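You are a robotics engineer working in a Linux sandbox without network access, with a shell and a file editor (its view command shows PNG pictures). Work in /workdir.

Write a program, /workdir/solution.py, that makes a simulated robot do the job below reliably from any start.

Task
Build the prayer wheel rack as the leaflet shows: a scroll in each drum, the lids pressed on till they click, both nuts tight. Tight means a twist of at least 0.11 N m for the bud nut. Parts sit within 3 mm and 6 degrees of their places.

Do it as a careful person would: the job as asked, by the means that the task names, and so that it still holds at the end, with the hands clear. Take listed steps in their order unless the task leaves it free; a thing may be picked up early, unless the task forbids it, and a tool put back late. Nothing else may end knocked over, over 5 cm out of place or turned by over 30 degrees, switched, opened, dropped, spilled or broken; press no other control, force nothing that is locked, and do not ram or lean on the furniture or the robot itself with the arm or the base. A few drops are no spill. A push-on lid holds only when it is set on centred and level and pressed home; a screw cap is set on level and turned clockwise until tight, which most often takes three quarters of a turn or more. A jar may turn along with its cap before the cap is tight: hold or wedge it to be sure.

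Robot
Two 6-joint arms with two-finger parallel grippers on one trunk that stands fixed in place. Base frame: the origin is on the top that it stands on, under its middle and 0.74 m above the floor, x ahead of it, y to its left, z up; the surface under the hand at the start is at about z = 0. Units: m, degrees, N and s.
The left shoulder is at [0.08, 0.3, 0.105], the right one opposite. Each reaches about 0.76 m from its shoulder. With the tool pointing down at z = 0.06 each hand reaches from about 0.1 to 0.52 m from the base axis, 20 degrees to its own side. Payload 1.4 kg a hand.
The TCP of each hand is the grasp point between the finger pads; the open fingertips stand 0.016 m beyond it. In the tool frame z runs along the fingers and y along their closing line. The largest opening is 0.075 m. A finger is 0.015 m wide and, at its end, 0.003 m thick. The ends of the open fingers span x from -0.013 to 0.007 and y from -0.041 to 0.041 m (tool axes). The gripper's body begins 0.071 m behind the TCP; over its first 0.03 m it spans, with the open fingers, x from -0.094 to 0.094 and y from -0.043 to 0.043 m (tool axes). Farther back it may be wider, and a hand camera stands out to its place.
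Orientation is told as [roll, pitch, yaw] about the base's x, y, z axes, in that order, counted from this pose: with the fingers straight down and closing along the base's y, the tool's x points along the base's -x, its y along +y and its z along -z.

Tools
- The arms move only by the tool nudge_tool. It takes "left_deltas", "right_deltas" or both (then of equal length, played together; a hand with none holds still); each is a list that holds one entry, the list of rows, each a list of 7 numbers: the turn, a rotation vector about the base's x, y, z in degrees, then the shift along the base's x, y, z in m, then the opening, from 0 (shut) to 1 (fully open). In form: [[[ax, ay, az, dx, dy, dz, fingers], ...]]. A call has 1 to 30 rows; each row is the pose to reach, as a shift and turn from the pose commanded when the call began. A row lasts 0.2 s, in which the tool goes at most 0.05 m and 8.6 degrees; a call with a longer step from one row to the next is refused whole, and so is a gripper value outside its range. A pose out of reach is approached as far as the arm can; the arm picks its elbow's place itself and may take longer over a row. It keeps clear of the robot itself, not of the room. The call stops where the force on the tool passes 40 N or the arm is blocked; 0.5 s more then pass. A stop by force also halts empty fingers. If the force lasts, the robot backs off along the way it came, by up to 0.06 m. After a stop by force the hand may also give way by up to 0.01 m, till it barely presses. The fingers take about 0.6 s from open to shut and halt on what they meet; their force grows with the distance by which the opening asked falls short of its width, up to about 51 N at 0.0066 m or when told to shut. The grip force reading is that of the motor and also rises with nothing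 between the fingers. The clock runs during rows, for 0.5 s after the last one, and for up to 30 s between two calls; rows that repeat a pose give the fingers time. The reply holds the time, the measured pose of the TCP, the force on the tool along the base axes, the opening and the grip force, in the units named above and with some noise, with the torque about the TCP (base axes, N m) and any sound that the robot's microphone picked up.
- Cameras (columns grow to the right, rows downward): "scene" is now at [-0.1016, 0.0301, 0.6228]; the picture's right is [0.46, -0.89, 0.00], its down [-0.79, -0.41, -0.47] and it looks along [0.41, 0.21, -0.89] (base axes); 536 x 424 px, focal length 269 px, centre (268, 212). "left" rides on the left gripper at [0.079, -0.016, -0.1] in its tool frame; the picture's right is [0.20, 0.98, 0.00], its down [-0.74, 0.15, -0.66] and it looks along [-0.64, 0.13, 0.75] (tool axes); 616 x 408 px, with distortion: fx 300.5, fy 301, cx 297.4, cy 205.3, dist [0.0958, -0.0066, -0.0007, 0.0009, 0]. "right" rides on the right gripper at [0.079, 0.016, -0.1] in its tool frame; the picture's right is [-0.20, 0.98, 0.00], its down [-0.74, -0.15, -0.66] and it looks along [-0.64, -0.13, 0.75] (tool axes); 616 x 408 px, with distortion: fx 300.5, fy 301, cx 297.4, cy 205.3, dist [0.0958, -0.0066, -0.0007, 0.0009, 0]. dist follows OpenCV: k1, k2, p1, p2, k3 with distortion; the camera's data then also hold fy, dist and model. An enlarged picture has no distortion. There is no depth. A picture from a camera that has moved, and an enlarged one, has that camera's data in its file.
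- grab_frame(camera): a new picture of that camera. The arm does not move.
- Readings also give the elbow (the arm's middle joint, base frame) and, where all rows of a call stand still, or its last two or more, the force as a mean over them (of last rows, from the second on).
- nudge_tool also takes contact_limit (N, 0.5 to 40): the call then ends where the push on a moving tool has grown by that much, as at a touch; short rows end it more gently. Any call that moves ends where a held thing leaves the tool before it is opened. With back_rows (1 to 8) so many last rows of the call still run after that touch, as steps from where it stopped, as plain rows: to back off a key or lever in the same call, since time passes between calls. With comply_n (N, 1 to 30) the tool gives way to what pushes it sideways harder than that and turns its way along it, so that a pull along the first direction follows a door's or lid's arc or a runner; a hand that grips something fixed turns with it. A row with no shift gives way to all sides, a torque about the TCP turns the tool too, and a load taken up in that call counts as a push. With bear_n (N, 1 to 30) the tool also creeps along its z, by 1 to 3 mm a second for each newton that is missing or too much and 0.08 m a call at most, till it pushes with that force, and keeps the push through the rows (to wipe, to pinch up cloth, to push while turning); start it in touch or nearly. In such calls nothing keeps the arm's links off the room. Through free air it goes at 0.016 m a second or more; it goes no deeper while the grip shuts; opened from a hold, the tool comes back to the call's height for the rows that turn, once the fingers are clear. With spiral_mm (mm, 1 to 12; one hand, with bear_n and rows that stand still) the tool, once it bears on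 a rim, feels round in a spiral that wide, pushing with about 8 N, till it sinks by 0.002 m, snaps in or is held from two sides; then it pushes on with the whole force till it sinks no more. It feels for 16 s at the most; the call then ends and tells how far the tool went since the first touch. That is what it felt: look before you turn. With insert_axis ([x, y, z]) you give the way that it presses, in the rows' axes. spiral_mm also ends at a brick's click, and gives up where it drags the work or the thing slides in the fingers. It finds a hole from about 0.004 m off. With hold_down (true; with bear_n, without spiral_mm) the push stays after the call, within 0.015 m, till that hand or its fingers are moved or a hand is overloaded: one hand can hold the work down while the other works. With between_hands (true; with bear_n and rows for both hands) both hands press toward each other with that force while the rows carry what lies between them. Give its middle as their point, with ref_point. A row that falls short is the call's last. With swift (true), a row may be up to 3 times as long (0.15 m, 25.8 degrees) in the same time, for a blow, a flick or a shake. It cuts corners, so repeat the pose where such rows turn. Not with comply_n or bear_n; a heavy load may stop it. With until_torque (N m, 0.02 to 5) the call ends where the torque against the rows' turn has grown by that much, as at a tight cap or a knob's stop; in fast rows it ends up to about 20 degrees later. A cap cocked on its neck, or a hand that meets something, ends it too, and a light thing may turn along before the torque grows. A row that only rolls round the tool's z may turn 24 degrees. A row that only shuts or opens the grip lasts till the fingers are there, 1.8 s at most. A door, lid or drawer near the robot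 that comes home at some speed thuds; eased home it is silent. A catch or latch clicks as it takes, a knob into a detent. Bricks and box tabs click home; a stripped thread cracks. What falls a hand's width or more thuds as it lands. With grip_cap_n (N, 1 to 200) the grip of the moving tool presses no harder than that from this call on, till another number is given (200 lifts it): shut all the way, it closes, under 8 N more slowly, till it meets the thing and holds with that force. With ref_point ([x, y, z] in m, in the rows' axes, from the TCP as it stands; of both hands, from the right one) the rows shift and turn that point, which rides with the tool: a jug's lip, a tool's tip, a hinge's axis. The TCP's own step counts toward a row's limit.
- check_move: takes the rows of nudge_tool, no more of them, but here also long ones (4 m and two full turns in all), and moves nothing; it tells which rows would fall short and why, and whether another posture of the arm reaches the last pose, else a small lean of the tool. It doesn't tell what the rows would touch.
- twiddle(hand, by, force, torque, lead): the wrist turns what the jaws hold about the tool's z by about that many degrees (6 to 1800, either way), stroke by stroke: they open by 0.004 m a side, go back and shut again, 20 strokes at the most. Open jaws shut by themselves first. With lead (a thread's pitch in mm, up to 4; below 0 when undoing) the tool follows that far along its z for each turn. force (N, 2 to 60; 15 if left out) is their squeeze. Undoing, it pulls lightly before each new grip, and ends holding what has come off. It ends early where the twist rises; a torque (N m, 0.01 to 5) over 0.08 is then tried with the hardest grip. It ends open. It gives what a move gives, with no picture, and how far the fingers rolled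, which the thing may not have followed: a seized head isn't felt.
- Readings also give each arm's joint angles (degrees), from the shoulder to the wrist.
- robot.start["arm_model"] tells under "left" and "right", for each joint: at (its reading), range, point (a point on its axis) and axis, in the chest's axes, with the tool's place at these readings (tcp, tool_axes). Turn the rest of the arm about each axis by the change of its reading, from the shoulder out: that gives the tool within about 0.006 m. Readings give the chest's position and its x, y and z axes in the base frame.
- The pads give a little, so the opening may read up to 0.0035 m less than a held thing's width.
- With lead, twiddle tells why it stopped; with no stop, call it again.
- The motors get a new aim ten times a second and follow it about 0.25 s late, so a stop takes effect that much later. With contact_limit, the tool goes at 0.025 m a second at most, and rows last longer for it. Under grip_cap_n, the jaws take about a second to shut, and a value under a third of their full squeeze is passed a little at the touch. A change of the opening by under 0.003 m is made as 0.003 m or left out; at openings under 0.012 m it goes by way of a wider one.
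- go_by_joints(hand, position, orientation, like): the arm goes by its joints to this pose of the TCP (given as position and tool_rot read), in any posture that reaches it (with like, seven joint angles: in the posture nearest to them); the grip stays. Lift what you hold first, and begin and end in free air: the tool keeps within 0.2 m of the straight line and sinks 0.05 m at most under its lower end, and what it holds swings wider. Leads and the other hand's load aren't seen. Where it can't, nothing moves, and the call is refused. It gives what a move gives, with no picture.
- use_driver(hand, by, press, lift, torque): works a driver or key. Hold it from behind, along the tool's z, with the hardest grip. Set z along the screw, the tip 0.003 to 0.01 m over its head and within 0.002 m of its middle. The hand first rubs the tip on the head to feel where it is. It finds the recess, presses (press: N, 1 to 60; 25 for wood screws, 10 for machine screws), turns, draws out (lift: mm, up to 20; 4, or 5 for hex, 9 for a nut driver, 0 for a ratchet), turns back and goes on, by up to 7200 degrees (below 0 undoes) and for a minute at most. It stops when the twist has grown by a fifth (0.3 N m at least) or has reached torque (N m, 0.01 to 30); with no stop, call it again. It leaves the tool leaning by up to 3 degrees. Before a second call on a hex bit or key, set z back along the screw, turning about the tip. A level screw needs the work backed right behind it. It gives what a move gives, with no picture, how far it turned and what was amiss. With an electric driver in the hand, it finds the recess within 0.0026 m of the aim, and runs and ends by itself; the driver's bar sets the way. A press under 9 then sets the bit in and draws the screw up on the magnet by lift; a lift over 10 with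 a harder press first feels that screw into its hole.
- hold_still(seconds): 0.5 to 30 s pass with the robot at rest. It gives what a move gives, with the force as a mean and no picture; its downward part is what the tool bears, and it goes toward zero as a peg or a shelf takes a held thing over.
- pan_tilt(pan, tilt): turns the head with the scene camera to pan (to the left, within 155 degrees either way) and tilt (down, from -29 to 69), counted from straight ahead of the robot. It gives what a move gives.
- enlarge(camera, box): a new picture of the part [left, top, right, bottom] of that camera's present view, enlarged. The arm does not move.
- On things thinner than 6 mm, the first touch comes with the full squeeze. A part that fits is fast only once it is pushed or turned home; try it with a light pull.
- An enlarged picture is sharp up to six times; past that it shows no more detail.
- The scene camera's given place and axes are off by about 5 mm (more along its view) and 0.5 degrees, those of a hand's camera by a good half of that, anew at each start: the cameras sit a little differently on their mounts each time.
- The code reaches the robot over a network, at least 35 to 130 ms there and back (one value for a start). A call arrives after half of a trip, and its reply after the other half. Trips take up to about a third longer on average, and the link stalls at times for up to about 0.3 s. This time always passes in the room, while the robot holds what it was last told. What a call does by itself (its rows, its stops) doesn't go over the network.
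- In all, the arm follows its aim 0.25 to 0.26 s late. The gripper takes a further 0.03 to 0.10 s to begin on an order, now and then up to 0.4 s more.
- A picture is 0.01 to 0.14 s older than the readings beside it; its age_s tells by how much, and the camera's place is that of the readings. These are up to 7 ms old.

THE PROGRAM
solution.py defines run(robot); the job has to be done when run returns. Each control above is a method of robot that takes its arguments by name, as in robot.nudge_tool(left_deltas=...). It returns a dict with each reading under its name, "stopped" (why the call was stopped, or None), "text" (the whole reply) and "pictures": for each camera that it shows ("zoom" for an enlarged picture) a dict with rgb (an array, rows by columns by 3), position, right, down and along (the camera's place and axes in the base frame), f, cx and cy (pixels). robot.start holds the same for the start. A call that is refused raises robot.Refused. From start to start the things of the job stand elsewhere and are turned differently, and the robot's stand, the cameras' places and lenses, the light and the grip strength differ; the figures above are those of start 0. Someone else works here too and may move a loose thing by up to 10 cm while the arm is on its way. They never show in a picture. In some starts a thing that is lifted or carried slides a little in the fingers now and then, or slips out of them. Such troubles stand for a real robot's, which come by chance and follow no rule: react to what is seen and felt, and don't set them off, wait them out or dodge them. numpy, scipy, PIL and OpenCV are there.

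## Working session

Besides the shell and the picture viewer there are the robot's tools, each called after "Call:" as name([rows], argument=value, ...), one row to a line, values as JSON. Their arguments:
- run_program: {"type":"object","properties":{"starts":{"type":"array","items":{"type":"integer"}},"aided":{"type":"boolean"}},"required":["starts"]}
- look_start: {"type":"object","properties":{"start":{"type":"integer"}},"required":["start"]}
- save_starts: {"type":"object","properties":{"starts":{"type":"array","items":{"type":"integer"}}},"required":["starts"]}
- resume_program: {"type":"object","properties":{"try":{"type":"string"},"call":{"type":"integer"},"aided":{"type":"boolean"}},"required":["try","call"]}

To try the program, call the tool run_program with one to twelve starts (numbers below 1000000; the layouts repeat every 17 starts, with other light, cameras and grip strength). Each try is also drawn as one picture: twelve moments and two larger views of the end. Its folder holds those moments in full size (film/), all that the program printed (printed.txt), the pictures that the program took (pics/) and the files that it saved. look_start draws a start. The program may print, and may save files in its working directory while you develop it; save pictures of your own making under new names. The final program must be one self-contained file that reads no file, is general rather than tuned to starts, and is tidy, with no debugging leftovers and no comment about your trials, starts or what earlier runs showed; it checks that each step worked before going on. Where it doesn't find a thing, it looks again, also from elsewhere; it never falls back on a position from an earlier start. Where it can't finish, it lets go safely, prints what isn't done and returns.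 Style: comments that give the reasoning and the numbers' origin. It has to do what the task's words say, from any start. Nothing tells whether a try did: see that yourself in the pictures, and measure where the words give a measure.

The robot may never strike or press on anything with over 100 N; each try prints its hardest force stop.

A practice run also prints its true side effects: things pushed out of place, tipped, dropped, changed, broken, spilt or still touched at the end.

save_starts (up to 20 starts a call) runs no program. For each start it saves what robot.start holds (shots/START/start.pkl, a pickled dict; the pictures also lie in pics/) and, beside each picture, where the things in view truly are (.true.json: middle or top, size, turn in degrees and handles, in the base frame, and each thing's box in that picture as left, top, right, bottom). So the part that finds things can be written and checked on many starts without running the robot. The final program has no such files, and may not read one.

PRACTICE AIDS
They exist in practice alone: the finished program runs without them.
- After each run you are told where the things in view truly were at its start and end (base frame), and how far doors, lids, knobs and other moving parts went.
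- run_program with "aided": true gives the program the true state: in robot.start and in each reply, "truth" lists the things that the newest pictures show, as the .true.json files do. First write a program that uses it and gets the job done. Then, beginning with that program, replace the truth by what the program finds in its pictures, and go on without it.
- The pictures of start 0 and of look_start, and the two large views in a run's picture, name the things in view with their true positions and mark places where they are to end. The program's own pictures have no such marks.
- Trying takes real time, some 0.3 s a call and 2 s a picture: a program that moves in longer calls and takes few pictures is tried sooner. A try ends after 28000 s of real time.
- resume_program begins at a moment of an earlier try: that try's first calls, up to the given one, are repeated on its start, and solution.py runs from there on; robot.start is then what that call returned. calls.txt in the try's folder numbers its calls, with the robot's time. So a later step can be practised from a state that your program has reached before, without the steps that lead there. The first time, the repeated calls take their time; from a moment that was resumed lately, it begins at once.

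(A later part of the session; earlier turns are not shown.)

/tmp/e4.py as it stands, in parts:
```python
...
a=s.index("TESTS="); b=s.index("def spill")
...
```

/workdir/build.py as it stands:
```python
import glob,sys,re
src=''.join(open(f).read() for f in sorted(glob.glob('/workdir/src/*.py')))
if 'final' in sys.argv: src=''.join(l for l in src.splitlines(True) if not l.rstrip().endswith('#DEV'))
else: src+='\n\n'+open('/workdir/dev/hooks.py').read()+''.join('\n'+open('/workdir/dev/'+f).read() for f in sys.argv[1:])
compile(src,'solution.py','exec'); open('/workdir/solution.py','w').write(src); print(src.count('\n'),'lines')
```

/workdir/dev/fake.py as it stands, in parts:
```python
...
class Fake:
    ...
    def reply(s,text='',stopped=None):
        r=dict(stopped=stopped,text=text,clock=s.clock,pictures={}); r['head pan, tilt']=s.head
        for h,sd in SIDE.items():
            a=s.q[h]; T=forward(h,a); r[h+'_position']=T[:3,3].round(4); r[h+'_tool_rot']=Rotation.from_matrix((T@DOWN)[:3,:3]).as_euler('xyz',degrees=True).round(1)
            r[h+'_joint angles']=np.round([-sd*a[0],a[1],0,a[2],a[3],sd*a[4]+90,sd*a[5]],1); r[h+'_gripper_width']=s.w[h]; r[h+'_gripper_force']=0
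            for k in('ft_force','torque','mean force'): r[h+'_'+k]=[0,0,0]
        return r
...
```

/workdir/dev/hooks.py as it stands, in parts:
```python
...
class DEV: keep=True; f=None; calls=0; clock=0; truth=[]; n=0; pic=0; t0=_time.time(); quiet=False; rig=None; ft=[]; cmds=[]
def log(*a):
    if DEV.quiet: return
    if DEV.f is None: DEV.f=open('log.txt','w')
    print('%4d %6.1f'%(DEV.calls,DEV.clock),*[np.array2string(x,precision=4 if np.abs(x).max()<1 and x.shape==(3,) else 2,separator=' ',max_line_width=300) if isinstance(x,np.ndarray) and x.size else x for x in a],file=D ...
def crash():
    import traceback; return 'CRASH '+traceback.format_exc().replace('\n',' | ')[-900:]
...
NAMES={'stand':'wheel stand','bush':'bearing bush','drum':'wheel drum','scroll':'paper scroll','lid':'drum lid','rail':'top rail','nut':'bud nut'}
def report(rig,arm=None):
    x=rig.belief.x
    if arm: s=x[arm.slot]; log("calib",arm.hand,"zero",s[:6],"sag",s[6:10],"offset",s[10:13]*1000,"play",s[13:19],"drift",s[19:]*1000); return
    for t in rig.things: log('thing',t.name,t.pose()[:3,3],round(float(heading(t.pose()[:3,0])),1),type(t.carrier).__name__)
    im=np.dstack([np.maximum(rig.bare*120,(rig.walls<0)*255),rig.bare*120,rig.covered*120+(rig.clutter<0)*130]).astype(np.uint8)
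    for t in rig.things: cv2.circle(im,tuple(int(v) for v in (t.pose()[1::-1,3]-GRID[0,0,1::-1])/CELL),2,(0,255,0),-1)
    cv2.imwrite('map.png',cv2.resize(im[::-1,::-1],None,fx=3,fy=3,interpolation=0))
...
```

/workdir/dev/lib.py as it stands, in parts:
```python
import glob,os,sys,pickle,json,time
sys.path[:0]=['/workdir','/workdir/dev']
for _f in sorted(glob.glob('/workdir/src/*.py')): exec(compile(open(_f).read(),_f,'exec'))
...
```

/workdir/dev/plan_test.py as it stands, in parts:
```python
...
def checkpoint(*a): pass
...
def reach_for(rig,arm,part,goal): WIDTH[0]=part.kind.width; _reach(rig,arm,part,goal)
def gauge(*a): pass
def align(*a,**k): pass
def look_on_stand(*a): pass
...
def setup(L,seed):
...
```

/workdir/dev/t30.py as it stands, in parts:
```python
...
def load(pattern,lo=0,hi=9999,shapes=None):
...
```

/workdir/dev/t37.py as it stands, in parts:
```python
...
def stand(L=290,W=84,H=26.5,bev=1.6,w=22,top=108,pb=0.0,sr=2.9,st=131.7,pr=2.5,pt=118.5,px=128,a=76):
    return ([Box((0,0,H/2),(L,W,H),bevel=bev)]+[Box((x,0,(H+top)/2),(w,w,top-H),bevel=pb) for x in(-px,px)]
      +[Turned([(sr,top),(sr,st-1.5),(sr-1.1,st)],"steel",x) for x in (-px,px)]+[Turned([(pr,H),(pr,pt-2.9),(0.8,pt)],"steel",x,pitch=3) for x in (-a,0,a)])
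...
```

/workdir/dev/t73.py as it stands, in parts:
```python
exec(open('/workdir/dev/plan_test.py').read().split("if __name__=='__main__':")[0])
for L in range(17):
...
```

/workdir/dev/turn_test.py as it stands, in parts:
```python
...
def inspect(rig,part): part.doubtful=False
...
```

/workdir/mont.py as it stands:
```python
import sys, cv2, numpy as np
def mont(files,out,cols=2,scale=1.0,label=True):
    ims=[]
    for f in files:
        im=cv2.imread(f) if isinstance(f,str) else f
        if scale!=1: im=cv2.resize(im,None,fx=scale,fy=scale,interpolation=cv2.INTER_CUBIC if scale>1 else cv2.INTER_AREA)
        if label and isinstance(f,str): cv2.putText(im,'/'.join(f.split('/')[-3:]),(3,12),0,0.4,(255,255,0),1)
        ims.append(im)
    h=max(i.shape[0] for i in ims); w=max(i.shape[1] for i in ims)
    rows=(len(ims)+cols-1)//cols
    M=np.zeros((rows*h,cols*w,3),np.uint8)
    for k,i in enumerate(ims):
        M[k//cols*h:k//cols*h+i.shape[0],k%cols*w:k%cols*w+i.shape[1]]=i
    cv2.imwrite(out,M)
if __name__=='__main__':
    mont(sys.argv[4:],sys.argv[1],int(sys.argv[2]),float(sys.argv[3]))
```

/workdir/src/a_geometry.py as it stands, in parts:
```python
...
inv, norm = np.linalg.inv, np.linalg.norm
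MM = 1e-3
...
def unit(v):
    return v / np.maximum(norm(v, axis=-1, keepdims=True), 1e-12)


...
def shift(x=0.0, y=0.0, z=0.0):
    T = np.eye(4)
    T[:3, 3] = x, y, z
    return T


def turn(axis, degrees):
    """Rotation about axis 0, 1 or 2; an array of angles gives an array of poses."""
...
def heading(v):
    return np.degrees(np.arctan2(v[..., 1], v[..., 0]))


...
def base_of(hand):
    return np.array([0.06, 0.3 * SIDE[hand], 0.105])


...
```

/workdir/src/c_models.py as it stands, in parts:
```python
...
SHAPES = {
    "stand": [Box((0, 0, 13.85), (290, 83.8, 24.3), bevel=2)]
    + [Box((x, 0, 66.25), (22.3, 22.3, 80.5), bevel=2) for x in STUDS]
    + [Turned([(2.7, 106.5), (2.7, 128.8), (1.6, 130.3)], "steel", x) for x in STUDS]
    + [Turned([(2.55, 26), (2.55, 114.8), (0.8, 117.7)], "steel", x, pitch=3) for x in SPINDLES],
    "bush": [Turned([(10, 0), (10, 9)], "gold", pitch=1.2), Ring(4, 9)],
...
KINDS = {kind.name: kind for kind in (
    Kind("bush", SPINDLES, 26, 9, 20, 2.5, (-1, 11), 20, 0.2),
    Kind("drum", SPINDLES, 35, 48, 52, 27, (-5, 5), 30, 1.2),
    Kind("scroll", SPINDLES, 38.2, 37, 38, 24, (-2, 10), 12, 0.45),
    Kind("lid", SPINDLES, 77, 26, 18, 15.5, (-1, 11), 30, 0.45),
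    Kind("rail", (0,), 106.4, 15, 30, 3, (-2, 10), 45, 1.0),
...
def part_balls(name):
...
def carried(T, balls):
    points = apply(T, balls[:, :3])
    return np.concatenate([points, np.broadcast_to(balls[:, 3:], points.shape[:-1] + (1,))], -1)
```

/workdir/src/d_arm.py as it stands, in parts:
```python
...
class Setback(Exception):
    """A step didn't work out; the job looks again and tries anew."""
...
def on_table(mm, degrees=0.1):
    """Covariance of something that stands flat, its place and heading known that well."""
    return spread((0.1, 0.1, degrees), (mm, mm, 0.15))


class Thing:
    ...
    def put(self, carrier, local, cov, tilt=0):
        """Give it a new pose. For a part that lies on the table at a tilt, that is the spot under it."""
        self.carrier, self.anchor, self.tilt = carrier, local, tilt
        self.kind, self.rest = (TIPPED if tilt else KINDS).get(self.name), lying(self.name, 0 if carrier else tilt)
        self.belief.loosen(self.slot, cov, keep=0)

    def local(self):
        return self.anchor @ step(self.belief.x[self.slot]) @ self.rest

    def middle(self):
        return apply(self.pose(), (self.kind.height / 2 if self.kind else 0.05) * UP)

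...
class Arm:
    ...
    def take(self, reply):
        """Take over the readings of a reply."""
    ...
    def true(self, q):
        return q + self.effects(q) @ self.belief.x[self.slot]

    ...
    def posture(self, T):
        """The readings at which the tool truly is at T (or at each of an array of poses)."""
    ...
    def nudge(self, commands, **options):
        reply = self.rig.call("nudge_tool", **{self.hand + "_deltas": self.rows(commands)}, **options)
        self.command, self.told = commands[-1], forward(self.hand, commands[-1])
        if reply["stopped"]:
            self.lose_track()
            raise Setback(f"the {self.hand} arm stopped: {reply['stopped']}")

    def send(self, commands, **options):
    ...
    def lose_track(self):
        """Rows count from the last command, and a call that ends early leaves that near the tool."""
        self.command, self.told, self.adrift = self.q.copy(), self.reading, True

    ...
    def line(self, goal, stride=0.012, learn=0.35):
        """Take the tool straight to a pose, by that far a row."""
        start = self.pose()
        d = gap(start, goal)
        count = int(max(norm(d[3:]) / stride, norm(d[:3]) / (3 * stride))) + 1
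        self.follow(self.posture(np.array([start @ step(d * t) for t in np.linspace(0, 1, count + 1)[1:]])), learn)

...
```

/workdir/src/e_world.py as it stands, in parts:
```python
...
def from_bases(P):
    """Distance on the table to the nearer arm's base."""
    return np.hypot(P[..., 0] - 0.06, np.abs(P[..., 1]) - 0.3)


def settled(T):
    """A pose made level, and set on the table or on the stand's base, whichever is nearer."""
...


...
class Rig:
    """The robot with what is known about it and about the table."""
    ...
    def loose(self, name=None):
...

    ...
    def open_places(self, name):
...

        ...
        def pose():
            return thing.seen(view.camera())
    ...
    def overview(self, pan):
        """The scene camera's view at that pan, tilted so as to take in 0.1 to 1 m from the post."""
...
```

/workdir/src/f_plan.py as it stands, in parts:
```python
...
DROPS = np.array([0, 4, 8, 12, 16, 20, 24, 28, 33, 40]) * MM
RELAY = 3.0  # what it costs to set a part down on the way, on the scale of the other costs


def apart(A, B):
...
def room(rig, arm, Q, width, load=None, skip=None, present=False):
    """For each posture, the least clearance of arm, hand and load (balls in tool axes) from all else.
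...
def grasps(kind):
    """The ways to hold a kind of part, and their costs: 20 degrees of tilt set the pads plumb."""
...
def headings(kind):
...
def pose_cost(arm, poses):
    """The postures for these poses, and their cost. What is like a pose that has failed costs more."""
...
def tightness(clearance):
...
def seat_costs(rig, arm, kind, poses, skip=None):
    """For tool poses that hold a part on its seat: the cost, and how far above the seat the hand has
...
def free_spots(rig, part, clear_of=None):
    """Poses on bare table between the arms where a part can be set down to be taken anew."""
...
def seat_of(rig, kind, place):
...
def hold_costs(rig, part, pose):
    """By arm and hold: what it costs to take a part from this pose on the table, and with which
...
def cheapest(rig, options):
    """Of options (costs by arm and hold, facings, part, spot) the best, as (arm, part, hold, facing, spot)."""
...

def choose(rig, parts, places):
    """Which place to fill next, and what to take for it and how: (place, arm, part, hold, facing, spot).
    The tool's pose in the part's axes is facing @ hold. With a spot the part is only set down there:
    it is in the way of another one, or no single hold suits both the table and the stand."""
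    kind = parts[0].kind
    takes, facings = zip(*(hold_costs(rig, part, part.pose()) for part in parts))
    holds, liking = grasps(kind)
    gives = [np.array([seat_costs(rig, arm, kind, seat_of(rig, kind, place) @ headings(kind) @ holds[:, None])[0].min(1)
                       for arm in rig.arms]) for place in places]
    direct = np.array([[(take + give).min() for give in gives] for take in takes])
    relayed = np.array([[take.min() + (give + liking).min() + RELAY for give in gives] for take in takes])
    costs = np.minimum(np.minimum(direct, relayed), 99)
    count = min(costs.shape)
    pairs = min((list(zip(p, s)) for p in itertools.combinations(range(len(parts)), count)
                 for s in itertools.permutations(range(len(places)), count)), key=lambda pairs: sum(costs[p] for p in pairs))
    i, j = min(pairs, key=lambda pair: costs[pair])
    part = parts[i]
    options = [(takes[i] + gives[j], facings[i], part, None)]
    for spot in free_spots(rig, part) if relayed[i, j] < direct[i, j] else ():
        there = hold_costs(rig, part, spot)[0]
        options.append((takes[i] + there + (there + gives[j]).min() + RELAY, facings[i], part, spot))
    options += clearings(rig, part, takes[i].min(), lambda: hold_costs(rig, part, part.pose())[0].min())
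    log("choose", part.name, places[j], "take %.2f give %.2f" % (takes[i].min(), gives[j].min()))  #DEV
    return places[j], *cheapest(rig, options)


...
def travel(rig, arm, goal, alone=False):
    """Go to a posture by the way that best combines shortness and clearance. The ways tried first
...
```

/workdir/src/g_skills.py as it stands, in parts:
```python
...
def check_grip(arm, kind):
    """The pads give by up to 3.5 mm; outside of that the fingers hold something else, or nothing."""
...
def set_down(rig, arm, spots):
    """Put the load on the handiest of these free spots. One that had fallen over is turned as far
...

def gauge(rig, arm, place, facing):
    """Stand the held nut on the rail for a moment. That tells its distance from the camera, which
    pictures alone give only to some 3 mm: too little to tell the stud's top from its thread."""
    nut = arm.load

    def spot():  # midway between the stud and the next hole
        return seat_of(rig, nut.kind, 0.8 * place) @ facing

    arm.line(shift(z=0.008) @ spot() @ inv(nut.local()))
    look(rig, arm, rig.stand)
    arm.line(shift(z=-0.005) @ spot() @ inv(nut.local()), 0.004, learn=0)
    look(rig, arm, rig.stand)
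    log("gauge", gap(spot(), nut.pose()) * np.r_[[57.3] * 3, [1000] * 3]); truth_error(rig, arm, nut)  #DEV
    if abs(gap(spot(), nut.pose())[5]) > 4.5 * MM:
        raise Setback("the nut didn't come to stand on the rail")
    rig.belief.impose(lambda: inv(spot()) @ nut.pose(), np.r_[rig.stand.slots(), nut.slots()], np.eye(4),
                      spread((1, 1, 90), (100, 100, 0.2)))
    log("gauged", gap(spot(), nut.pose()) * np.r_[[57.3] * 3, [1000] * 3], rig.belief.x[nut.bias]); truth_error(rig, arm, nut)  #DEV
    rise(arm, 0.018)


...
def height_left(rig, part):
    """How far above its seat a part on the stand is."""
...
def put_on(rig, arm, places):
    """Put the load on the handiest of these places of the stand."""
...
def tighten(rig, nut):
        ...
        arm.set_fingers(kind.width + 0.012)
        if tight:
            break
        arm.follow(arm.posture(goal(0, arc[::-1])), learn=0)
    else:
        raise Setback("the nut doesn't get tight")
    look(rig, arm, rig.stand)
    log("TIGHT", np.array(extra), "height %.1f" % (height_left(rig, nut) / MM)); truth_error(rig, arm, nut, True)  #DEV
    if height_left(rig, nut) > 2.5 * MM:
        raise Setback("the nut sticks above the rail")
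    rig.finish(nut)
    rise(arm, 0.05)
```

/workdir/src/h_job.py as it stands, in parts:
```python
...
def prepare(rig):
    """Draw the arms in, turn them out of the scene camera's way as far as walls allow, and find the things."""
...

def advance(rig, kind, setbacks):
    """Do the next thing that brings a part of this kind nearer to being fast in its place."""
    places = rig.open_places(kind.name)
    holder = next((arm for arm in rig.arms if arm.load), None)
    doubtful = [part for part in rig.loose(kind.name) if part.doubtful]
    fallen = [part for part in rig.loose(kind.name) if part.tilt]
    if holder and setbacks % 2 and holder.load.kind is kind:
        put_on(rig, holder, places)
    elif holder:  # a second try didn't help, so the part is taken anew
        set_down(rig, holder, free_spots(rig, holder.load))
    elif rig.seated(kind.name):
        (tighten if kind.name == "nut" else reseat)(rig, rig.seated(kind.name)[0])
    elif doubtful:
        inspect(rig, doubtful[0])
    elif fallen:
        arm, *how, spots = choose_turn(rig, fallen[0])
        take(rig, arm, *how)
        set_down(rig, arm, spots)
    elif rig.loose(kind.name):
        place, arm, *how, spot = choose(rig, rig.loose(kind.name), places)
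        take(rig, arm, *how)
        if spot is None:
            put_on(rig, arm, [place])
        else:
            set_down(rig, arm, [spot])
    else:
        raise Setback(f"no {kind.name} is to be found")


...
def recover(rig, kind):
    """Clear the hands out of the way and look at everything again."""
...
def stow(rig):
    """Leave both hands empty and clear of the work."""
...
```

```bash
cd /workdir; python - <<'EOF'
import sys; sys.path.insert(0,'/workdir/dev'); from ed import *
sub('d_arm','''        if reply["stopped"]:
            self.lose_track()
''','''        if reply["stopped"]:
            for arm in self.rig.arms:  # a stop resets the command of the arm at rest too
                arm.lose_track()
''')
EOF
./sg 028_start158 1330 1700 "stroke |twist|TIGHT|SETBACK|STROKE|SEATED|FINISH" | cut -c1-110 | awk '{printf "%s; ", $0} NR%3==0 {print ""}' | tail -32; ./sg 028_start158 1500 1700 "ERR nut" | cut -c1-220 | tail -6
```

```text
1378 1202.4 ERR nut view -0.9 lat -0.1 up 0.8 dist 134 | z 1.2 true [303. 132. 141.] {'yaw': -164.0, 'tilt': 0; 1381 1206.3 twist 15 0.094 width 24.5; 1383 1211.0 twist 150 0.075 width 25.2; 
1386 1217.1 CHECKPOINT stroke real 2563; 1389 1217.1 stroke height 7.4 idle 0.087; 1389 1217.1 ERR nut view -1.5 lat 0.2 up 0.3 dist 136 | z 1.1 true [303. 132. 141.] {'yaw': 46.0, 'tilt': 0, '; 
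1392 1220.5 twist 15 0.123 width 25.2; 1394 1225.2 twist 150 0.048 width 25.6; 1397 1231.3 CHECKPOINT stroke real 2618; 
1403 1233.4 stroke height 7.2 idle 0.094; 1403 1233.4 ERR nut view -2.2 lat 0.4 up 0.9 dist 137 | z 1.9 true [303. 132. 140.] {'yaw': -102.0, 'tilt': 0,; 1406 1236.9 twist 15 0.079 width 24.8; 
1408 1241.6 twist 150 0.118 width 25.2; 1411 1247.9 CHECKPOINT stroke real 2675; 1417 1250.0 stroke height 6.9 idle 0.087; 
1417 1250.0 ERR nut view -2.3 lat 0.5 up 0.5 dist 136 | z 1.7 true [303. 132. 140.] {'yaw': 106.0, 'tilt': 0, ; 1420 1253.5 twist 15 0.102 width 24.5; 1422 1258.2 twist 150 0.075 width 25.2; 
1425 1264.5 CHECKPOINT stroke real 2732; 1431 1266.6 stroke height 6.5 idle 0.094; 1431 1266.6 ERR nut view -2.8 lat 0.6 up 0.9 dist 135 | z 2.3 true [303. 132. 139.] {'yaw': -43.0, 'tilt': 0, ; 
1434 1270.0 twist 15 0.092 width 25.2; 1436 1274.7 twist 150 0.057 width 25.9; 1439 1281.1 CHECKPOINT stroke real 2793; 
1445 1283.2 stroke height 6.2 idle 0.093; 1445 1283.2 ERR nut view -2.9 lat 0.7 up 0.7 dist 134 | z 2.1 true [303. 132. 139.] {'yaw': 169.0, 'tilt': 0, ; 1448 1286.7 twist 15 0.094 width 24.8; 
1450 1291.4 twist 150 0.093 width 25.6; 1453 1297.9 CHECKPOINT stroke real 2851; 1459 1300.0 stroke height 5.9 idle 0.094; 
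1459 1300.0 ERR nut view -3.4 lat 0.7 up 1.2 dist 135 | z 2.8 true [303. 132. 138.] {'yaw': 16.0, 'tilt': 0, '; 1462 1303.5 twist 15 0.103 width 24.5; 1464 1308.2 twist 150 0.129 width 25.2; 
1467 1314.5 CHECKPOINT stroke real 2909; 1473 1316.7 stroke height 5.6 idle 0.094; 1473 1316.7 ERR nut view -3.3 lat 0.8 up 1.0 dist 134 | z 2.5 true [303. 132. 138.] {'yaw': -133.0, 'tilt': 0,; 
1476 1320.3 twist 15 0.084 width 25.2; 1478 1325.0 twist 150 0.131 width 25.9; 1481 1331.1 CHECKPOINT stroke real 2965; 
1484 1331.1 stroke height 5.3 idle 0.094; 1484 1331.1 ERR nut view -3.4 lat 0.8 up 0.4 dist 135 | z 2.1 true [303. 132. 138.] {'yaw': 79.0, 'tilt': 0, '; 1487 1334.9 twist 15 0.075 width 24.8; 
1489 1339.7 twist 150 0.076 width 25.6; 1492 1346.2 CHECKPOINT stroke real 3022; 1498 1348.3 stroke height 4.8 idle 0.093; 
1498 1348.3 ERR nut view -3.8 lat 0.9 up 0.8 dist 136 | z 2.6 true [303. 132. 137.] {'yaw': -75.0, 'tilt': 0, ; 1501 1351.7 twist 15 0.124 width 24.5; 1503 1356.5 twist 150 0.119 width 25.2; 
1506 1362.8 CHECKPOINT stroke real 3084; 1509 1362.8 stroke height 4.5 idle 0.094; 1509 1362.8 ERR nut view -3.8 lat 0.9 up 0.5 dist 136 | z 2.3 true [303. 132. 137.] {'yaw': 137.0, 'tilt': 0, ; 
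1512 1366.1 twist 15 0.108 width 25.2; 1514 1370.8 twist 150 0.068 width 25.9; 1517 1377.2 CHECKPOINT stroke real 3141; 
1520 1377.2 stroke height 4.1 idle 0.094; 1520 1377.2 ERR nut view -4.2 lat 0.9 up 1.0 dist 134 | z 3.0 true [303. 132. 136.] {'yaw': -9.0, 'tilt': 0, '; 1523 1381.4 twist 15 0.112 width 24.8; 
1525 1386.1 twist 150 0.137 width 25.6; 1528 1392.3 CHECKPOINT stroke real 3198; 1531 1392.3 stroke height 3.2 idle 0.094; 
1531 1392.3 ERR nut view -3.8 lat 1.0 up 0.3 dist 135 | z 2.1 true [303. 132. 136.] {'yaw': -164.0, 'tilt': 0,; 1534 1395.5 twist 15 0.113 width 24.5; 1536 1400.3 twist 150 0.122 width 25.2; 
1539 1406.8 CHECKPOINT stroke real 3254; 1542 1406.8 stroke height 3.3 idle 0.098; 1542 1406.8 ERR nut view -4.0 lat 1.0 up 0.3 dist 135 | z 2.2 true [303. 132. 136.] {'yaw': 48.0, 'tilt': 0, '; 
1545 1410.1 twist 15 0.096 width 25.2; 1547 1414.8 twist 150 0.104 width 25.6; 1550 1421.2 CHECKPOINT stroke real 3318; 
1556 1423.3 stroke height 2.7 idle 0.096; 1556 1423.3 ERR nut view -4.2 lat 1.2 up 0.8 dist 136 | z 2.8 true [303. 132. 135.] {'yaw': -96.0, 'tilt': 0, ; 1559 1426.7 twist 15 0.094 width 25.2; 
1561 1431.4 twist 150 0.128 width 25.6; 1564 1437.7 CHECKPOINT stroke real 3383; 1567 1437.7 stroke height 2.5 idle 0.095; 
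1567 1437.7 ERR nut view -4.2 lat 1.1 up 0.6 dist 135 | z 2.5 true [303. 132. 135.] {'yaw': -166.0, 'tilt': 0,; 1570 1441.1 twist 15 0.352 width 24.5; 1572 1442.2 twist 18 0.349 width 24.5; 
1574 1443.6 TIGHT [0.26 0.25] height 2.5; 1574 1443.6 ERR nut view -4.4 lat 0.2 up 0.7 dist 135 | z 2.7 true [303. 132. 135.] {'yaw': -173.0, 'tilt': 0,; 1574 1443.6 SETBACK the nut sticks above the rail ; 
1577 1446.4 TEXT go_by_joints ; 1609 1459.0 STROKE left cost 2.84 [-75. -195.] tilt 20; 1624 1472.3 twist 8 0.086 width 43.6; 
1626 1473.4 twist 15 0.092 width 43.6; 1628 1474.5 twist 22 0.069 width 43.6; 1630 1475.7 twist 30 0.105 width 43.6; 
1632 1477.8 CHECKPOINT stroke real 3463; 1638 1479.9 stroke height 1.0 idle 0.092; 1638 1479.9 ERR nut view -2.1 lat -0.2 up -0.0 dist 135 | z 1.0 true [303. 132. 135.] {'yaw': -173.0, 'tilt': ; 
1641 1483.7 twist 15 0.237 width 24.8; 1643 1484.8 twist 18 0.345 width 24.5; 1645 1485.9 twist 21 0.347 width 24.5; 
1647 1486.9 TIGHT [0.1453 0.2532 0.2553] height 1.0; 1647 1486.9 ERR nut view -1.8 lat -0.8 up 0.3 dist 134 | z 1.1 true [303. 132. 135.] {'yaw': -173.0, 'tilt': 0; 1652 1494.3 FINISHED [] real 3519 cpu 197; 
1632 1477.8 CHECKPOINT stroke real 3463
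1638 1479.9 stroke height 1.0 idle 0.092
1638 1479.9 ERR nut view -2.1 lat -0.2 up -0.0 dist 135 | z 1.0 true [303. 132. 135.] {'yaw': -173.0, 'tilt': 0, 'foot_top_z': [0.121, 0.148]}
1647 1486.9 TIGHT [0.1453 0.2532 0.2553] height 1.0
1647 1486.9 ERR nut view -1.8 lat -0.8 up 0.3 dist 134 | z 1.1 true [303. 132. 135.] {'yaw': -173.0, 'tilt': 0, 'foot_top_z': [0.121, 0.148]}
1652 1494.3 FINISHED [] real 3519 cpu 197
```

```bash
cd /workdir; python - <<'EOF'
import sys; sys.path.insert(0,'/workdir/dev'); from ed import *
sub('g_skills','''    if height_left(rig, nut) > 2.5 * MM:
''','''    if height_left(rig, nut) > 3.5 * MM:  # it began 6 mm up, and its height is seen to some 3 mm
''')
EOF
cp -r src bak/src_029pre
cat > /tmp/t.py <<'EOF'
import sys; sys.path.insert(0,'/workdir/dev')
from lib import *
L=json.load(open('/workdir/dev/layouts.json')) if os.path.exists('/workdir/dev/layouts.json') else {}
back={v:k for k,v in NAMES.items()}
for l in range(17):
    T={}
    for f in glob.glob(f'/workdir/shots/{l}/pics/*.true.json'):
        for t in json.load(open(f))['things']: T[(t['name'],tuple(t['centre']))]=t
    P=L.get(str(l)) or [(back[t['name']],*t['centre'][:2],t['yaw']) for t in T.values() if t['name'] in back]
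    r=sorted([(round(float(from_bases(np.array(p[1:3]))),3),p[0]) for p in P],reverse=True)[:4]; print(l,len(P),r)
    if l==16: print([(p[0],round(p[1],3),round(p[2],3),p[3]) for p in P]); print([(t['name'],t['centre'],t['size']) for t in T.values() if t['name'] not in back])
EOF
python /tmp/t.py
```

```text
0 15 [(0.471, 'nut'), (0.379, 'lid'), (0.367, 'bush'), (0.363, 'bush')]
1 16 [(0.459, 'lid'), (0.419, 'scroll'), (0.382, 'bush'), (0.375, 'nut')]
2 16 [(0.409, 'scroll'), (0.381, 'scroll'), (0.359, 'bush'), (0.355, 'drum')]
3 16 [(0.479, 'bush'), (0.424, 'drum'), (0.413, 'lid'), (0.412, 'lid')]
4 16 [(0.696, 'drum'), (0.64, 'nut'), (0.603, 'lid'), (0.549, 'lid')]
5 15 [(0.473, 'nut'), (0.437, 'scroll'), (0.392, 'lid'), (0.362, 'drum')]
6 16 [(0.552, 'scroll'), (0.41, 'nut'), (0.375, 'scroll'), (0.367, 'bush')]
7 14 [(0.433, 'scroll'), (0.371, 'bush'), (0.366, 'scroll'), (0.354, 'drum')]
8 16 [(0.712, 'drum'), (0.67, 'lid'), (0.592, 'lid'), (0.541, 'scroll')]
9 16 [(0.394, 'drum'), (0.353, 'lid'), (0.338, 'lid'), (0.319, 'scroll')]
10 16 [(0.41, 'scroll'), (0.359, 'stand'), (0.358, 'bush'), (0.345, 'lid')]
11 16 [(0.403, 'lid'), (0.401, 'bush'), (0.392, 'nut'), (0.387, 'lid')]
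12 16 [(0.49, 'lid'), (0.479, 'bush'), (0.469, 'lid'), (0.406, 'nut')]
13 16 [(0.604, 'lid'), (0.486, 'scroll'), (0.462, 'nut'), (0.443, 'nut')]
14 15 [(0.483, 'scroll'), (0.449, 'scroll'), (0.439, 'drum'), (0.396, 'lid')]
15 16 [(0.619, 'scroll'), (0.611, 'drum'), (0.507, 'nut'), (0.484, 'lid')]
16 16 [(0.752, 'nut'), (0.701, 'drum'), (0.608, 'lid'), (0.57, 'bush')]
[('stand', 0.456, -0.239, -47.0), ('bush', 0.358, -0.074, 33.0), ('drum', 0.185, -0.052, 60.0), ('scroll', 0.057, -0.125, -88.0), ('bush', 0.273, -0.042, -82.0), ('drum', 0.428, -0.05, -76.0), ('scroll', 0.333, -0.37, -31.0), ('bush', 0.63, -0.291, -160.0), ('drum', 0.708, -0.567, -121.0), ('scroll', 0.462, -0.521, -133.0), ('rail', 0.381, -0.28, -45.0), ('lid', 0.248, 0.018, 48.0), ('lid', 0.539, -0.471, 101.0), ('lid', 0.653, -0.432, -85.0), ('nut', 0.265, -0.358, -35.0), ('nut', 0.792, -0.472, -168.0)]
[]
```

Call:
look_start(start=16)

```text
clock: 0.0
left_position: [0.3972, 0.2935, 0.1119]
left_tool_rot: [-0.7, 0.8, 0.5]
left_ft_force: [0.2, 0.0, -0.2]
left_torque: [-0.02, -0.01, 0.01]
left_gripper_width: 0.075
left_gripper_force: 0.0
left_joint angles: [0.6, 25.3, 0.0, 76.8, 78.8, 89.3, 1.1]
left_elbow: [0.193, 0.2991, 0.3441]
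right_position: [0.1871, -0.6302, 0.1168]
right_tool_rot: [-0.3, 0.4, -1.1]
right_ft_force: [1.0, 0.3, 0.9]
right_torque: [-0.02, 0.01, 0.01]
right_gripper_width: 0.075
right_gripper_force: 0.1
right_joint angles: [-62.4, 22.4, 0.0, 79.6, 77.9, 90.5, -61.4]
right_elbow: [0.1159, -0.407, 0.349]
chest position: [0.0001, 0.0, 0.1051]
chest axes: [[1.0, 0.0, 0.0], [0.0, 1.0, 0.0], [0.0, 0.0, 1.0]]
head pan, tilt: [-21.0, 54.0]
pictures: runs/029_start16/pics/000_scene.png, runs/029_start16/pics/000_right.png, runs/029_start16/pics/000_left.png
```

View /workdir/runs/029_start16/pics/000_scene.png

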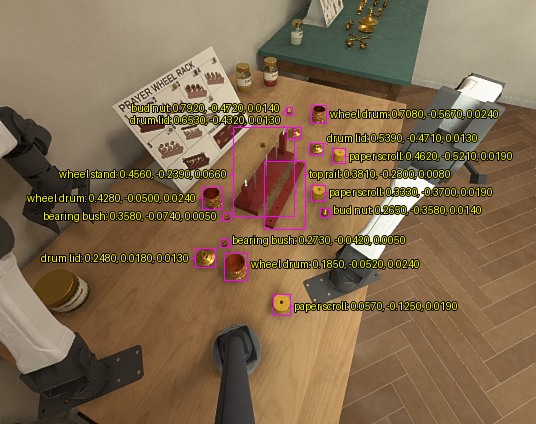

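```bash
cd /workdir; cat > /tmp/e.py <<'EOF'
import sys; sys.path.insert(0,'/workdir/dev'); from ed import *
sub('f_plan','''RELAY = 3.0  # what it costs to set a part down on the way, on the scale of the other costs
''','''RELAY = 3.0  # what it costs to set a part down on the way, on the scale of the other costs
HANDY = 0.62  # m from an arm's base; from some 0.67 on, the hand can't get down to a low part
''')
cut('f_plan','def choose(rig, parts, places):','    direct = np.array','''def giving(rig, kind, place):
    """By arm and hold: what it costs to put a kind of part on that place of the stand."""
    poses = seat_of(rig, kind, place) @ headings(kind) @ grasps(kind)[0][:, None]
    return np.array([seat_costs(rig, arm, kind, poses)[0].min(1) for arm in rig.arms])


def raking(rig, arm, part, hold):
    """The best stroke with which the rail, hanging from the hand like a hoe's blade, draws a far part
    in: its cost, and the rail's poses above the table beyond the part, on it there, and at the end."""
    away, best = part.middle() - base_of(arm.hand), (np.inf, None)
    balls, extent = carried(inv(hold), part_balls("rail")), norm(part_balls(part.name)[:, :2], axis=1).max()
    top = 2 * part.middle()[2]
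    for aside, lean in itertools.product((0, -15, 15, -30, 30), (5, 15, 25)):
        touch = extent + top * np.tan(np.radians(lean))
        end = touch - (norm(away[:2]) - HANDY) / np.cos(np.radians(aside))
        # The way is checked 6 cm beyond its end, for the part that is pushed ahead needs room too.
        stops = [(touch + 0.02, top + 0.025), (touch + 0.02, 0), (end, 0)] + [(x, 0) for x in np.linspace(touch, end - 0.06, 8)]
        poses = (shift(*part.middle()[:2]) @ turn(2, heading(away) + aside) @ np.array([shift(x, 0, z) for x, z in stops])
                 @ turn(1, -90 - lean) @ shift(SHAPES["rail"][0].half[0], 0, -KINDS["rail"].height))
        Q, costs = pose_cost(arm, shift(z=0.012) @ poses @ hold)
        if costs.max() < best[0]:
            cost = costs.max() + tightness(room(rig, arm, Q, KINDS["rail"].width, balls, part).min()) + abs(aside) / 60
            best = min(best, (cost, poses[:3]), key=lambda entry: entry[0])
    return best


def choose(rig, parts, gives):
    """Given what each of some uses costs by arm and hold, which to serve next, and what to take for it
    and how: (the use's index, arm, part, hold, facing, spot). The tool's pose in the part's axes is
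    facing @ hold. With a spot the part is only set down there: it is in the way of another one, or no
    single hold suits both the table and the use."""
    takes, facings = zip(*(hold_costs(rig, part, part.pose()) for part in parts))
    liking = grasps(parts[0].kind)[1]
''')
sub('f_plan','range(len(places)), count)), key','range(len(gives)), count)), key')
sub('f_plan','log("choose", part.name, places[j],','log("choose", part.name, j,')
sub('f_plan','    return places[j], *cheapest(rig, options)','    return j, *cheapest(rig, options)')
sub('g_skills','''def gauge(rig, arm, place, facing):''','''def rake(rig, part):
    """Draw a part that is out of reach nearer with the loose rail, and lay the rail back."""
    rail = rig.loose("rail")[0]
    give = np.array([[raking(rig, arm, part, hold)[0] for hold in grasps(rail.kind)[0]] for arm in rig.arms])
    _, arm, moved, *how, spot = choose(rig, [rail], [give])
    home = moved.pose()
    take(rig, arm, moved, *how)
    if spot is not None:
        return set_down(rig, arm, [spot])
    hold = inv(rail.local())
    cost, poses = raking(rig, arm, part, hold)
    log("RAKE", part.name, part.middle(), arm.hand, "cost %.2f" % cost); checkpoint(rig, "rake")  #DEV
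    if not np.isfinite(cost):
        raise Setback(f"the {part.name} can't be raked in with the rail as it is held")
    above, behind, end = poses @ hold
    arm.aim, pull = behind, (end - behind)[:3, 3]
    travel(rig, arm, arm.posture(above))
    check_grip(arm, rail.kind)
    # The camera can't see the rail's lower end. The stretched arm is soft, at under 0.1 N a mm, so
    # aiming 5 mm into the table only makes sure that the end brushes it.
    arm.line(shift(z=-5 * MM) @ behind, 0.008, learn=0)
    rig.things.remove(part)
    try:
        arm.line(shift(z=-5 * MM) @ end, 0.006, learn=0)
    finally:
        rig.things.append(part)
    part.put(None, shift(*pull - 0.02 * unit(pull)) @ settled(part.anchor), on_table(10), part.tilt)
    part.doubtful = True
    arm.line(shift(*pull - 0.02 * unit(pull)) @ above, learn=0)
    set_down(rig, arm, [home] + free_spots(rig, rail))
    inspect(rig, part)


def gauge(rig, arm, place, facing):''')
sub('g_skills','''    rig.things.remove(part)
    try:
        arm.line(shift(z=-5 * MM) @ end, 0.006, learn=0)
    finally:
        rig.things.append(part)
    part.put(None, shift(*pull - 0.02 * unit(pull)) @ settled(part.anchor), on_table(10), part.tilt)
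    part.doubtful = True
    arm.line(shift(*pull - 0.02 * unit(pull)) @ above, learn=0)
''','''    arm.line(shift(z=-5 * MM) @ end, 0.006, learn=0)
    part.put(None, pull @ settled(part.anchor), on_table(10), part.tilt)
    part.doubtful = True
    arm.line(pull @ above, learn=0)
''')
sub('g_skills','''    arm.aim, pull = behind, (end - behind)[:3, 3]
''','''    stroke = (end - behind)[:3, 3]
    arm.aim, pull = behind, shift(*stroke - 0.02 * unit(stroke))  # the first 2 cm only take up the gap
''')
cut('h_job','def advance(rig, kind, setbacks):','    elif holder:','''def out_of_reach(rig, kind, setbacks):
    """A part that should be raked in now. The rail is the rake, so the nuts are seen to before it goes on.
    What a hand can just about get at is raked too, but taken as it is at every third try."""
    parts = rig.loose("nut" if kind.name == "rail" else kind.name) if rig.open_places("rail") else []
    far = [part for part in parts if from_bases(part.middle()) > HANDY + 0.02 and (9 if setbacks % 3 < 2 else np.inf)
           <= (9 if part.tilt else hold_costs(rig, part, part.pose())[0].min())]
    return far[0] if far and (kind.name == "rail" or far == parts) else None


def advance(rig, kind, setbacks):
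    """Do the next thing that brings a part of this kind nearer to being fast in its place."""
    places, far = rig.open_places(kind.name), out_of_reach(rig, kind, setbacks)
    holder = next((arm for arm in rig.arms if arm.load), None)
    doubtful = [part for part in rig.loose(kind.name) if part.doubtful]
    fallen = [part for part in rig.loose(kind.name) if part.tilt]
    if holder and setbacks % 2 and holder.load.kind is kind and not (far and kind.name == "rail"):
        put_on(rig, holder, places)
''')
sub('h_job','''    elif doubtful:
''','''    elif far and rig.loose("rail"):
        rake(rig, far)
    elif doubtful:
''')
sub('h_job','''        place, arm, *how, spot = choose(rig, rig.loose(kind.name), places)
''','''        k, arm, *how, spot = choose(rig, rig.loose(kind.name), [giving(rig, kind, place) for place in places])
''')
sub('h_job','put_on(rig, arm, [place])','put_on(rig, arm, [places[k]])')
sub('/workdir/dev/plan_test.py','def gauge(*a): pass','def gauge(*a): pass\ndef inspect(rig,part): part.doubtful=False')
EOF
python /tmp/e.py; OMP_NUM_THREADS=1 python dev/plan_test.py 16 2; grep -E "RAKE|PLAN (rail|nut)|SETB|choose rail|set down" fake/p16_2/log.txt | cut -c1-250 | tail
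```

```text
16 2 done 15 clock 372 real 31 
 274  253.8 choose rail 0 take 1.07 give 0.41
 274  253.8 PLAN rail [ 0.381 -0.28   0.   ] right grasp 9 facing 0 lean 0 cost 4.81 None
 284  262.6 RAKE nut [ 0.792  -0.472   0.0135] right cost 2.28
 302  291.8 set down rail [ 0.2395 -0.0009  0.0049] off [-0.55 -0.9  -2.59] tilt 0 rest 0 cost 0.19
 305  294.4 choose rail 0 take 0.20 give 0.56
 305  294.4 PLAN rail [ 0.2395 -0.0009  0.    ] right grasp 18 facing 0 lean 0 cost 1.16 None
 327  313.6 PLAN nut [ 0.265 -0.358  0.   ] right grasp 5 facing 12 lean 0 cost 1.07 None
 358  339.6 PLAN nut [ 0.6555 -0.4762  0.    ] right grasp 7 facing 156 lean 0 cost 1.58 None
```

```bash
cd /workdir; cat > dev/rake_test.py <<'EOF'
import sys
exec(open('/workdir/dev/plan_test.py').read().split("if __name__")[0])
os.makedirs('/workdir/fake/rake',exist_ok=True); os.chdir('/workdir/fake/rake')
for L in (4,8,16):
    n=len([t for t in setup(L,1).loose() if from_bases(t.middle())>0.635])
    for k in range(n):
        rig=setup(L,1); part=[t for t in rig.loose() if from_bases(t.middle())>0.635][k]; r=from_bases(part.middle()); t0=time.time(); msg=''
        for _ in range(3):
            try:
                rake(rig,part)
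                if from_bases(part.middle())<0.635: break
            except Setback as e:
                msg+=str(e)+' | '; break
        print(L,part.name,'%.3f -> %.3f'%(r,from_bases(part.middle())),'tries',_+1,msg,'real %.0f'%(time.time()-t0))
EOF
OMP_NUM_THREADS=1 python dev/rake_test.py; grep -E "RAKE|PLAN" fake/rake/log.txt | cut -c1-200; head -30 dev/x_fall.py | cut -c1-220
```

```text
TESTS={0:[('nut',84,0.01),('lid',115,0.01),('drum',5,0.13),('nut',5,0.13)],
       1:[('nut',10,0.12),('drum',85,0.01),('lid',20,0.13),('scroll',10,0.13),('bush',84,0.003)]}
def spill(rig,name,tilt,height):
    best=None
    for part in rig.loose(name):
        if part.tilt: continue
        take_,facing=hold_costs(rig,part,part.pose()); holds=grasps(part.kind)[0]
        c=take_+np.array([(t+40)/8 for t in TILTS]+[9]*(len(holds)-len(TILTS)))*(tilt>60)
        a,g=np.unravel_index(c.argmin(),c.shape)
        if best is None or c.min()<best[0]: best=c.min(),part,rig.arms[a],holds[g],facing[a,g]
    _,part,arm,hold,facing=best
    take(rig,arm,part,hold,facing)
    spots=free_spots(rig,part) if height!='stand' else [rig.stand.pose()@shift(x,0.02*s,0.026) for x in (-0.04,0.04) for s in (-1,1)]
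    for extra in (0,0.01,0.02,0.04,0.06,0.08,0.1):
        poses=np.array([shift(z=extra+(height if height!='stand' else 0.01))@spot@turn(2,y)@lying(name,s*tilt)@inv(part.local()) for spot in spots for y in YAWS for s in (1,-1)])
        Q,cost=pose_cost(arm,poses); ok=np.isfinite(cost); cost[ok]+=tightness(room(rig,arm,Q[ok],part.kind.width+0.02)-0.003)
        if np.isfinite(cost.min()): break
    T=poses[cost.argmin()]; log('SPILL',name,tilt,height,extra,cost.min(),T[:3,3])
    travel(rig,arm,arm.posture(lifted(arm,T,0.05))); arm.line(T); arm.set_fingers(part.kind.width+0.02); rise(arm,0.05); arm.set_fingers(0,20)
    return part.kind
def show_truth(name):
    for t in DEV.truth:
        if t['name']==NAMES[name]: log('TRUTH',{k:v for k,v in t.items() if k!='box'})
def run(robot):
    rig=Rig(robot); DEV.rig=rig; prepare(rig); report(rig)
    exercise(rig,TESTS[int(rig.stand.pose()[1,3]*1e9>-1e99 and _os.getcwd()[-1] in '02468')])
def exercise(rig,tests):
    for name,tilt,height in tests:
        checkpoint(rig,'before spill '+name)
        try: spill(rig,name,tilt,height)Traceback (most recent call last):
  File "/workdir/dev/rake_test.py", line 2, in <module>
    exec(open('/workdir/dev/plan_test.py').read().split("if __name__")[0])
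    ~~~~^^^^^^^^^^^^^^^^^^^^^^^^^^^^^^^^^^^^^^^^^^^^^^^^^^^^^^^^^^^^^^^^^^
  File "<string>", line 3
    exec(open('/workdir/dev/fake.py').read().split("
                                                   ^
SyntaxError: unterminated string literal (detected at line 3)
grep: fake/rake/log.txt: No such file or directory
```

```bash
cd /workdir; sed -i 's/split("if __name__")\[0\])/split("\\nif __name__")[0])/' dev/rake_test.py; OMP_NUM_THREADS=1 python dev/rake_test.py; grep -E "RAKE|PLAN" fake/rake/log.txt | cut -c1-200; tail -n +31 dev/x_fall.py | cut -c1-220
```

```text
4 drum 0.696 -> 0.620 tries 1  real 5
4 nut 0.640 -> 0.620 tries 1  real 5
8 drum 0.712 -> 0.620 tries 1  real 4
8 lid 0.670 -> 0.620 tries 1  real 5
16 drum 0.701 -> 0.620 tries 1  real 5
16 nut 0.752 -> 0.621 tries 1  real 4
   8    7.8 PLAN rail [ 0.31  -0.276  0.   ] right grasp 9 facing 180 lean 0 cost 1.25 None
  18   16.0 RAKE drum [ 0.752 -0.379  0.024] right cost 0.61
  43    7.8 PLAN rail [ 0.31  -0.276  0.   ] right grasp 9 facing 180 lean 0 cost 1.56 None
  53   16.0 RAKE nut [ 0.6555 -0.535   0.0135] right cost 0.92
  82    7.2 PLAN rail [ 0.275 -0.387  0.   ] right grasp 9 facing 0 lean 0 cost 1.41 None
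  92   16.0 RAKE drum [ 0.668 -0.67   0.024] right cost 0.85
 115    7.2 PLAN rail [ 0.275 -0.387  0.   ] right grasp 6 facing 0 lean 0 cost 1.79 None
 125   16.2 RAKE lid [ 0.684 -0.543  0.013] right cost 0.72
 152    6.8 PLAN rail [ 0.381 -0.28   0.   ] right grasp 12 facing 0 lean 0 cost 1.91 None
 162   15.4 RAKE drum [ 0.708 -0.567  0.024] right cost 1.30
 187    6.8 PLAN rail [ 0.381 -0.28   0.   ] right grasp 11 facing 0 lean 0 cost 3.50 None
 197   15.4 RAKE nut [ 0.792  -0.472   0.0135] right cost 1.62
        except Exception as e: log('SETBACK in spill',crash())
        if tilt==85:
            try:
                recover(rig,KINDS[name]); show_truth(name); p=[p for p in rig.loose(name) if p.tilt][0]; p.put(None,p.local()@inv(p.rest)@turn(2,180),on_table(2,2),p.tilt); p.doubtful=False
                advance(rig,KINDS[name],0)
            except Exception as e: log('SETBACK in flip',crash())
        mend(rig,name)
    stow(rig); log('FINISHED')
def mend(rig,name):
    kind=KINDS[name]; troubled=True; checkpoint(rig,'spilled '+name)
    for k in range(10):
        try:
            if troubled: recover(rig,kind)
            troubled=False; show_truth(name); checkpoint(rig,'mend '+name)
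            if rig.missing(name): log('MISSING',name); break
            if not any(p.tilt or p.doubtful for p in rig.loose(name)) and not any(a.load for a in rig.arms):
                log('MENDED',name); show_truth(name); break
            advance(rig,kind,0)
        except (Setback,ValueError,IndexError) as trouble:
            log('SETBACK',trouble,'' if isinstance(trouble,Setback) else crash()); troubled=True
```

```bash
cd /workdir; cat > dev/x_rake.py <<'EOF'
def show_truth(rig,name):
    rig.overview(-60 if rig.pan!=-60 else 0); rig.overview(0)
    for t in DEV.truth:
        if t['name']==NAMES[name]: log('TRUTH',{k:v for k,v in t.items() if k!='box'})
def run(robot):
    rig=Rig(robot); DEV.rig=rig; prepare(rig); report(rig)
    for _ in range(4):
        far=sorted([p for p in rig.loose() if from_bases(p.middle())>0.66],key=lambda p:-from_bases(p.middle()))
        if not far: break
        part=far[0]; checkpoint(rig,'before rake')
        try:
            holder=next((a for a in rig.arms if a.load),None)
            if holder: set_down(rig,holder,free_spots(rig,holder.load))
            else: rake(rig,part); log('RAKED',part.name,part.middle(),part.tilt)
        except (Setback,ValueError,IndexError) as trouble:
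            log('SETBACK',trouble,'' if isinstance(trouble,Setback) else crash()); recover(rig,part.kind)
        show_truth(rig,part.name)
    stow(rig); log('FINISHED')
EOF
python build.py x_rake.py; OMP_NUM_THREADS=1 timeout 500 python dev/fake.py 16 2>&1 | tail -5
```

```text
2527 lines
put rail [0.15  0.09  0.004] tilt 1 rest 0
put rail [0.151 0.12  0.005] tilt 1 rest 0
put rail [0.271 0.12  0.004] tilt 1 rest 0
put rail [0.271 0.119 0.005] tilt 1 rest 0
clock 326 calls 372 real 65
```

Call:
run_program(starts=[169,178], aided=true)

```text
start 169: the program ran to its end; ended at 233 s after 206 calls; force stops 0; side effects: none; picture: runs/030_start169/film.png
truly, at the start (base frame, m): wheel stand middle [0.456, -0.239, 0.066], turned -47.0 degrees; wheel drum middle [0.185, -0.052, 0.024], turned 60.0 degrees; paper scroll middle [0.057, -0.125, 0.019], turned -88.0 degrees; wheel drum middle [0.428, -0.05, 0.024], turned -76.0 degrees; paper scroll middle [0.333, -0.37, 0.019], turned -31.0 degrees; bearing bush middle [0.63, -0.291, 0.005], turned -160.0 degrees; wheel drum middle [0.708, -0.567, 0.024], turned -121.0 degrees; paper scroll middle [0.462, -0.521, 0.019], turned -133.0 degrees; top rail middle [0.381, -0.28, 0.008], turned -45.0 degrees; drum lid middle [0.248, 0.018, 0.013], turned 48.0 degrees; drum lid middle [0.539, -0.471, 0.013], turned 101.0 degrees; drum lid middle [0.653, -0.432, 0.013], turned -85.0 degrees; bud nut middle [0.265, -0.358, 0.014], turned -35.0 degrees; lid middle [0.265, 0.35, 0.065], turned -45.0 degrees; beeswax tin middle [0.265, 0.35, 0.035], turned -45.0 degrees
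truly, at the end (base frame, m): wheel stand middle [0.456, -0.239, 0.066], turned -47.0 degrees; bearing bush middle [0.358, -0.074, 0.005], turned 33.0 degrees; wheel drum middle [0.185, -0.052, 0.024], turned 60.0 degrees; paper scroll middle [0.057, -0.125, 0.019], turned -88.0 degrees; wheel drum middle [0.428, -0.05, 0.024], turned -76.0 degrees; paper scroll middle [0.333, -0.37, 0.019], turned -31.0 degrees; bearing bush middle [0.63, -0.291, 0.005], turned -160.0 degrees; wheel drum middle [0.643, -0.541, 0.024], turned -112.0 degrees; paper scroll middle [0.462, -0.521, 0.019], turned -133.0 degrees; top rail middle [0.15, 0.062, 0.008], turned 60.0 degrees; drum lid middle [0.248, 0.018, 0.013], turned 48.0 degrees; drum lid middle [0.539, -0.471, 0.013], turned 101.0 degrees; drum lid middle [0.653, -0.432, 0.013], turned -85.0 degrees; bud nut middle [0.265, -0.358, 0.014], turned -35.0 degrees; bud nut middle [0.673, -0.477, 0.014], turned -167.0 degrees; lid middle [0.265, 0.35, 0.065], turned -45.0 degrees

start 178: the program ran to its end; ended at 264 s after 248 calls; force stops 0; side effects: none; picture: runs/030_start178/film.png
truly, at the start (base frame, m): wheel stand middle [0.44, -0.235, 0.066], turned -49.0 degrees; wheel drum middle [-0.072, -0.083, 0.024], turned -138.0 degrees; paper scroll middle [0.029, -0.142, 0.019], turned 66.0 degrees; wheel drum middle [0.179, -0.06, 0.024], turned -73.0 degrees; paper scroll middle [0.583, -0.437, 0.019], turned 102.0 degrees; wheel drum middle [0.668, -0.67, 0.024], turned 79.0 degrees; paper scroll middle [0.513, -0.482, 0.019], turned 47.0 degrees; top rail middle [0.275, -0.387, 0.008], turned 10.0 degrees; drum lid middle [0.257, 0.112, 0.013], turned 32.0 degrees; drum lid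 middle [0.684, -0.543, 0.013], turned -97.0 degrees; drum lid middle [0.652, -0.311, 0.013], turned -178.0 degrees; bud nut middle [0.271, -0.112, 0.014], turned 104.0 degrees; bud nut middle [0.419, -0.426, 0.014], turned 46.0 degrees; lid middle [0.265, 0.35, 0.065], turned -45.0 degrees; beeswax tin middle [0.265, 0.35, 0.035], turned -45.0 degrees; leaflet middle [0.674, -0.032, 0.133], turned -56.0 degrees
truly, at the end (base frame, m): wheel stand middle [0.44, -0.235, 0.066], turned -49.0 degrees; bearing bush middle [0.43, -0.105, 0.005], turned 169.0 degrees; wheel drum middle [-0.072, -0.083, 0.024], turned -138.0 degrees; paper scroll middle [0.029, -0.142, 0.019], turned 66.0 degrees; wheel drum middle [0.179, -0.06, 0.024], turned -73.0 degrees; paper scroll middle [0.583, -0.437, 0.019], turned 102.0 degrees; bearing bush middle [0.505, -0.418, 0.005], turned -164.0 degrees; wheel drum middle [0.618, -0.639, 0.024], turned 82.0 degrees; paper scroll middle [0.513, -0.482, 0.019], turned 47.0 degrees; top rail middle [0.125, 0.059, 0.008], turned 60.0 degrees; drum lid middle [0.257, 0.112, 0.013], turned 32.0 degrees; drum lid middle [0.645, -0.525, 0.013], turned -111.0 degrees; drum lid middle [0.652, -0.311, 0.013], turned -178.0 degrees; bud nut middle [0.271, -0.112, 0.014], turned 104.0 degrees; bud nut middle [0.419, -0.426, 0.014], turned 46.0 degrees; lid middle [0.265, 0.35, 0.065], turned -45.0 degrees
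```

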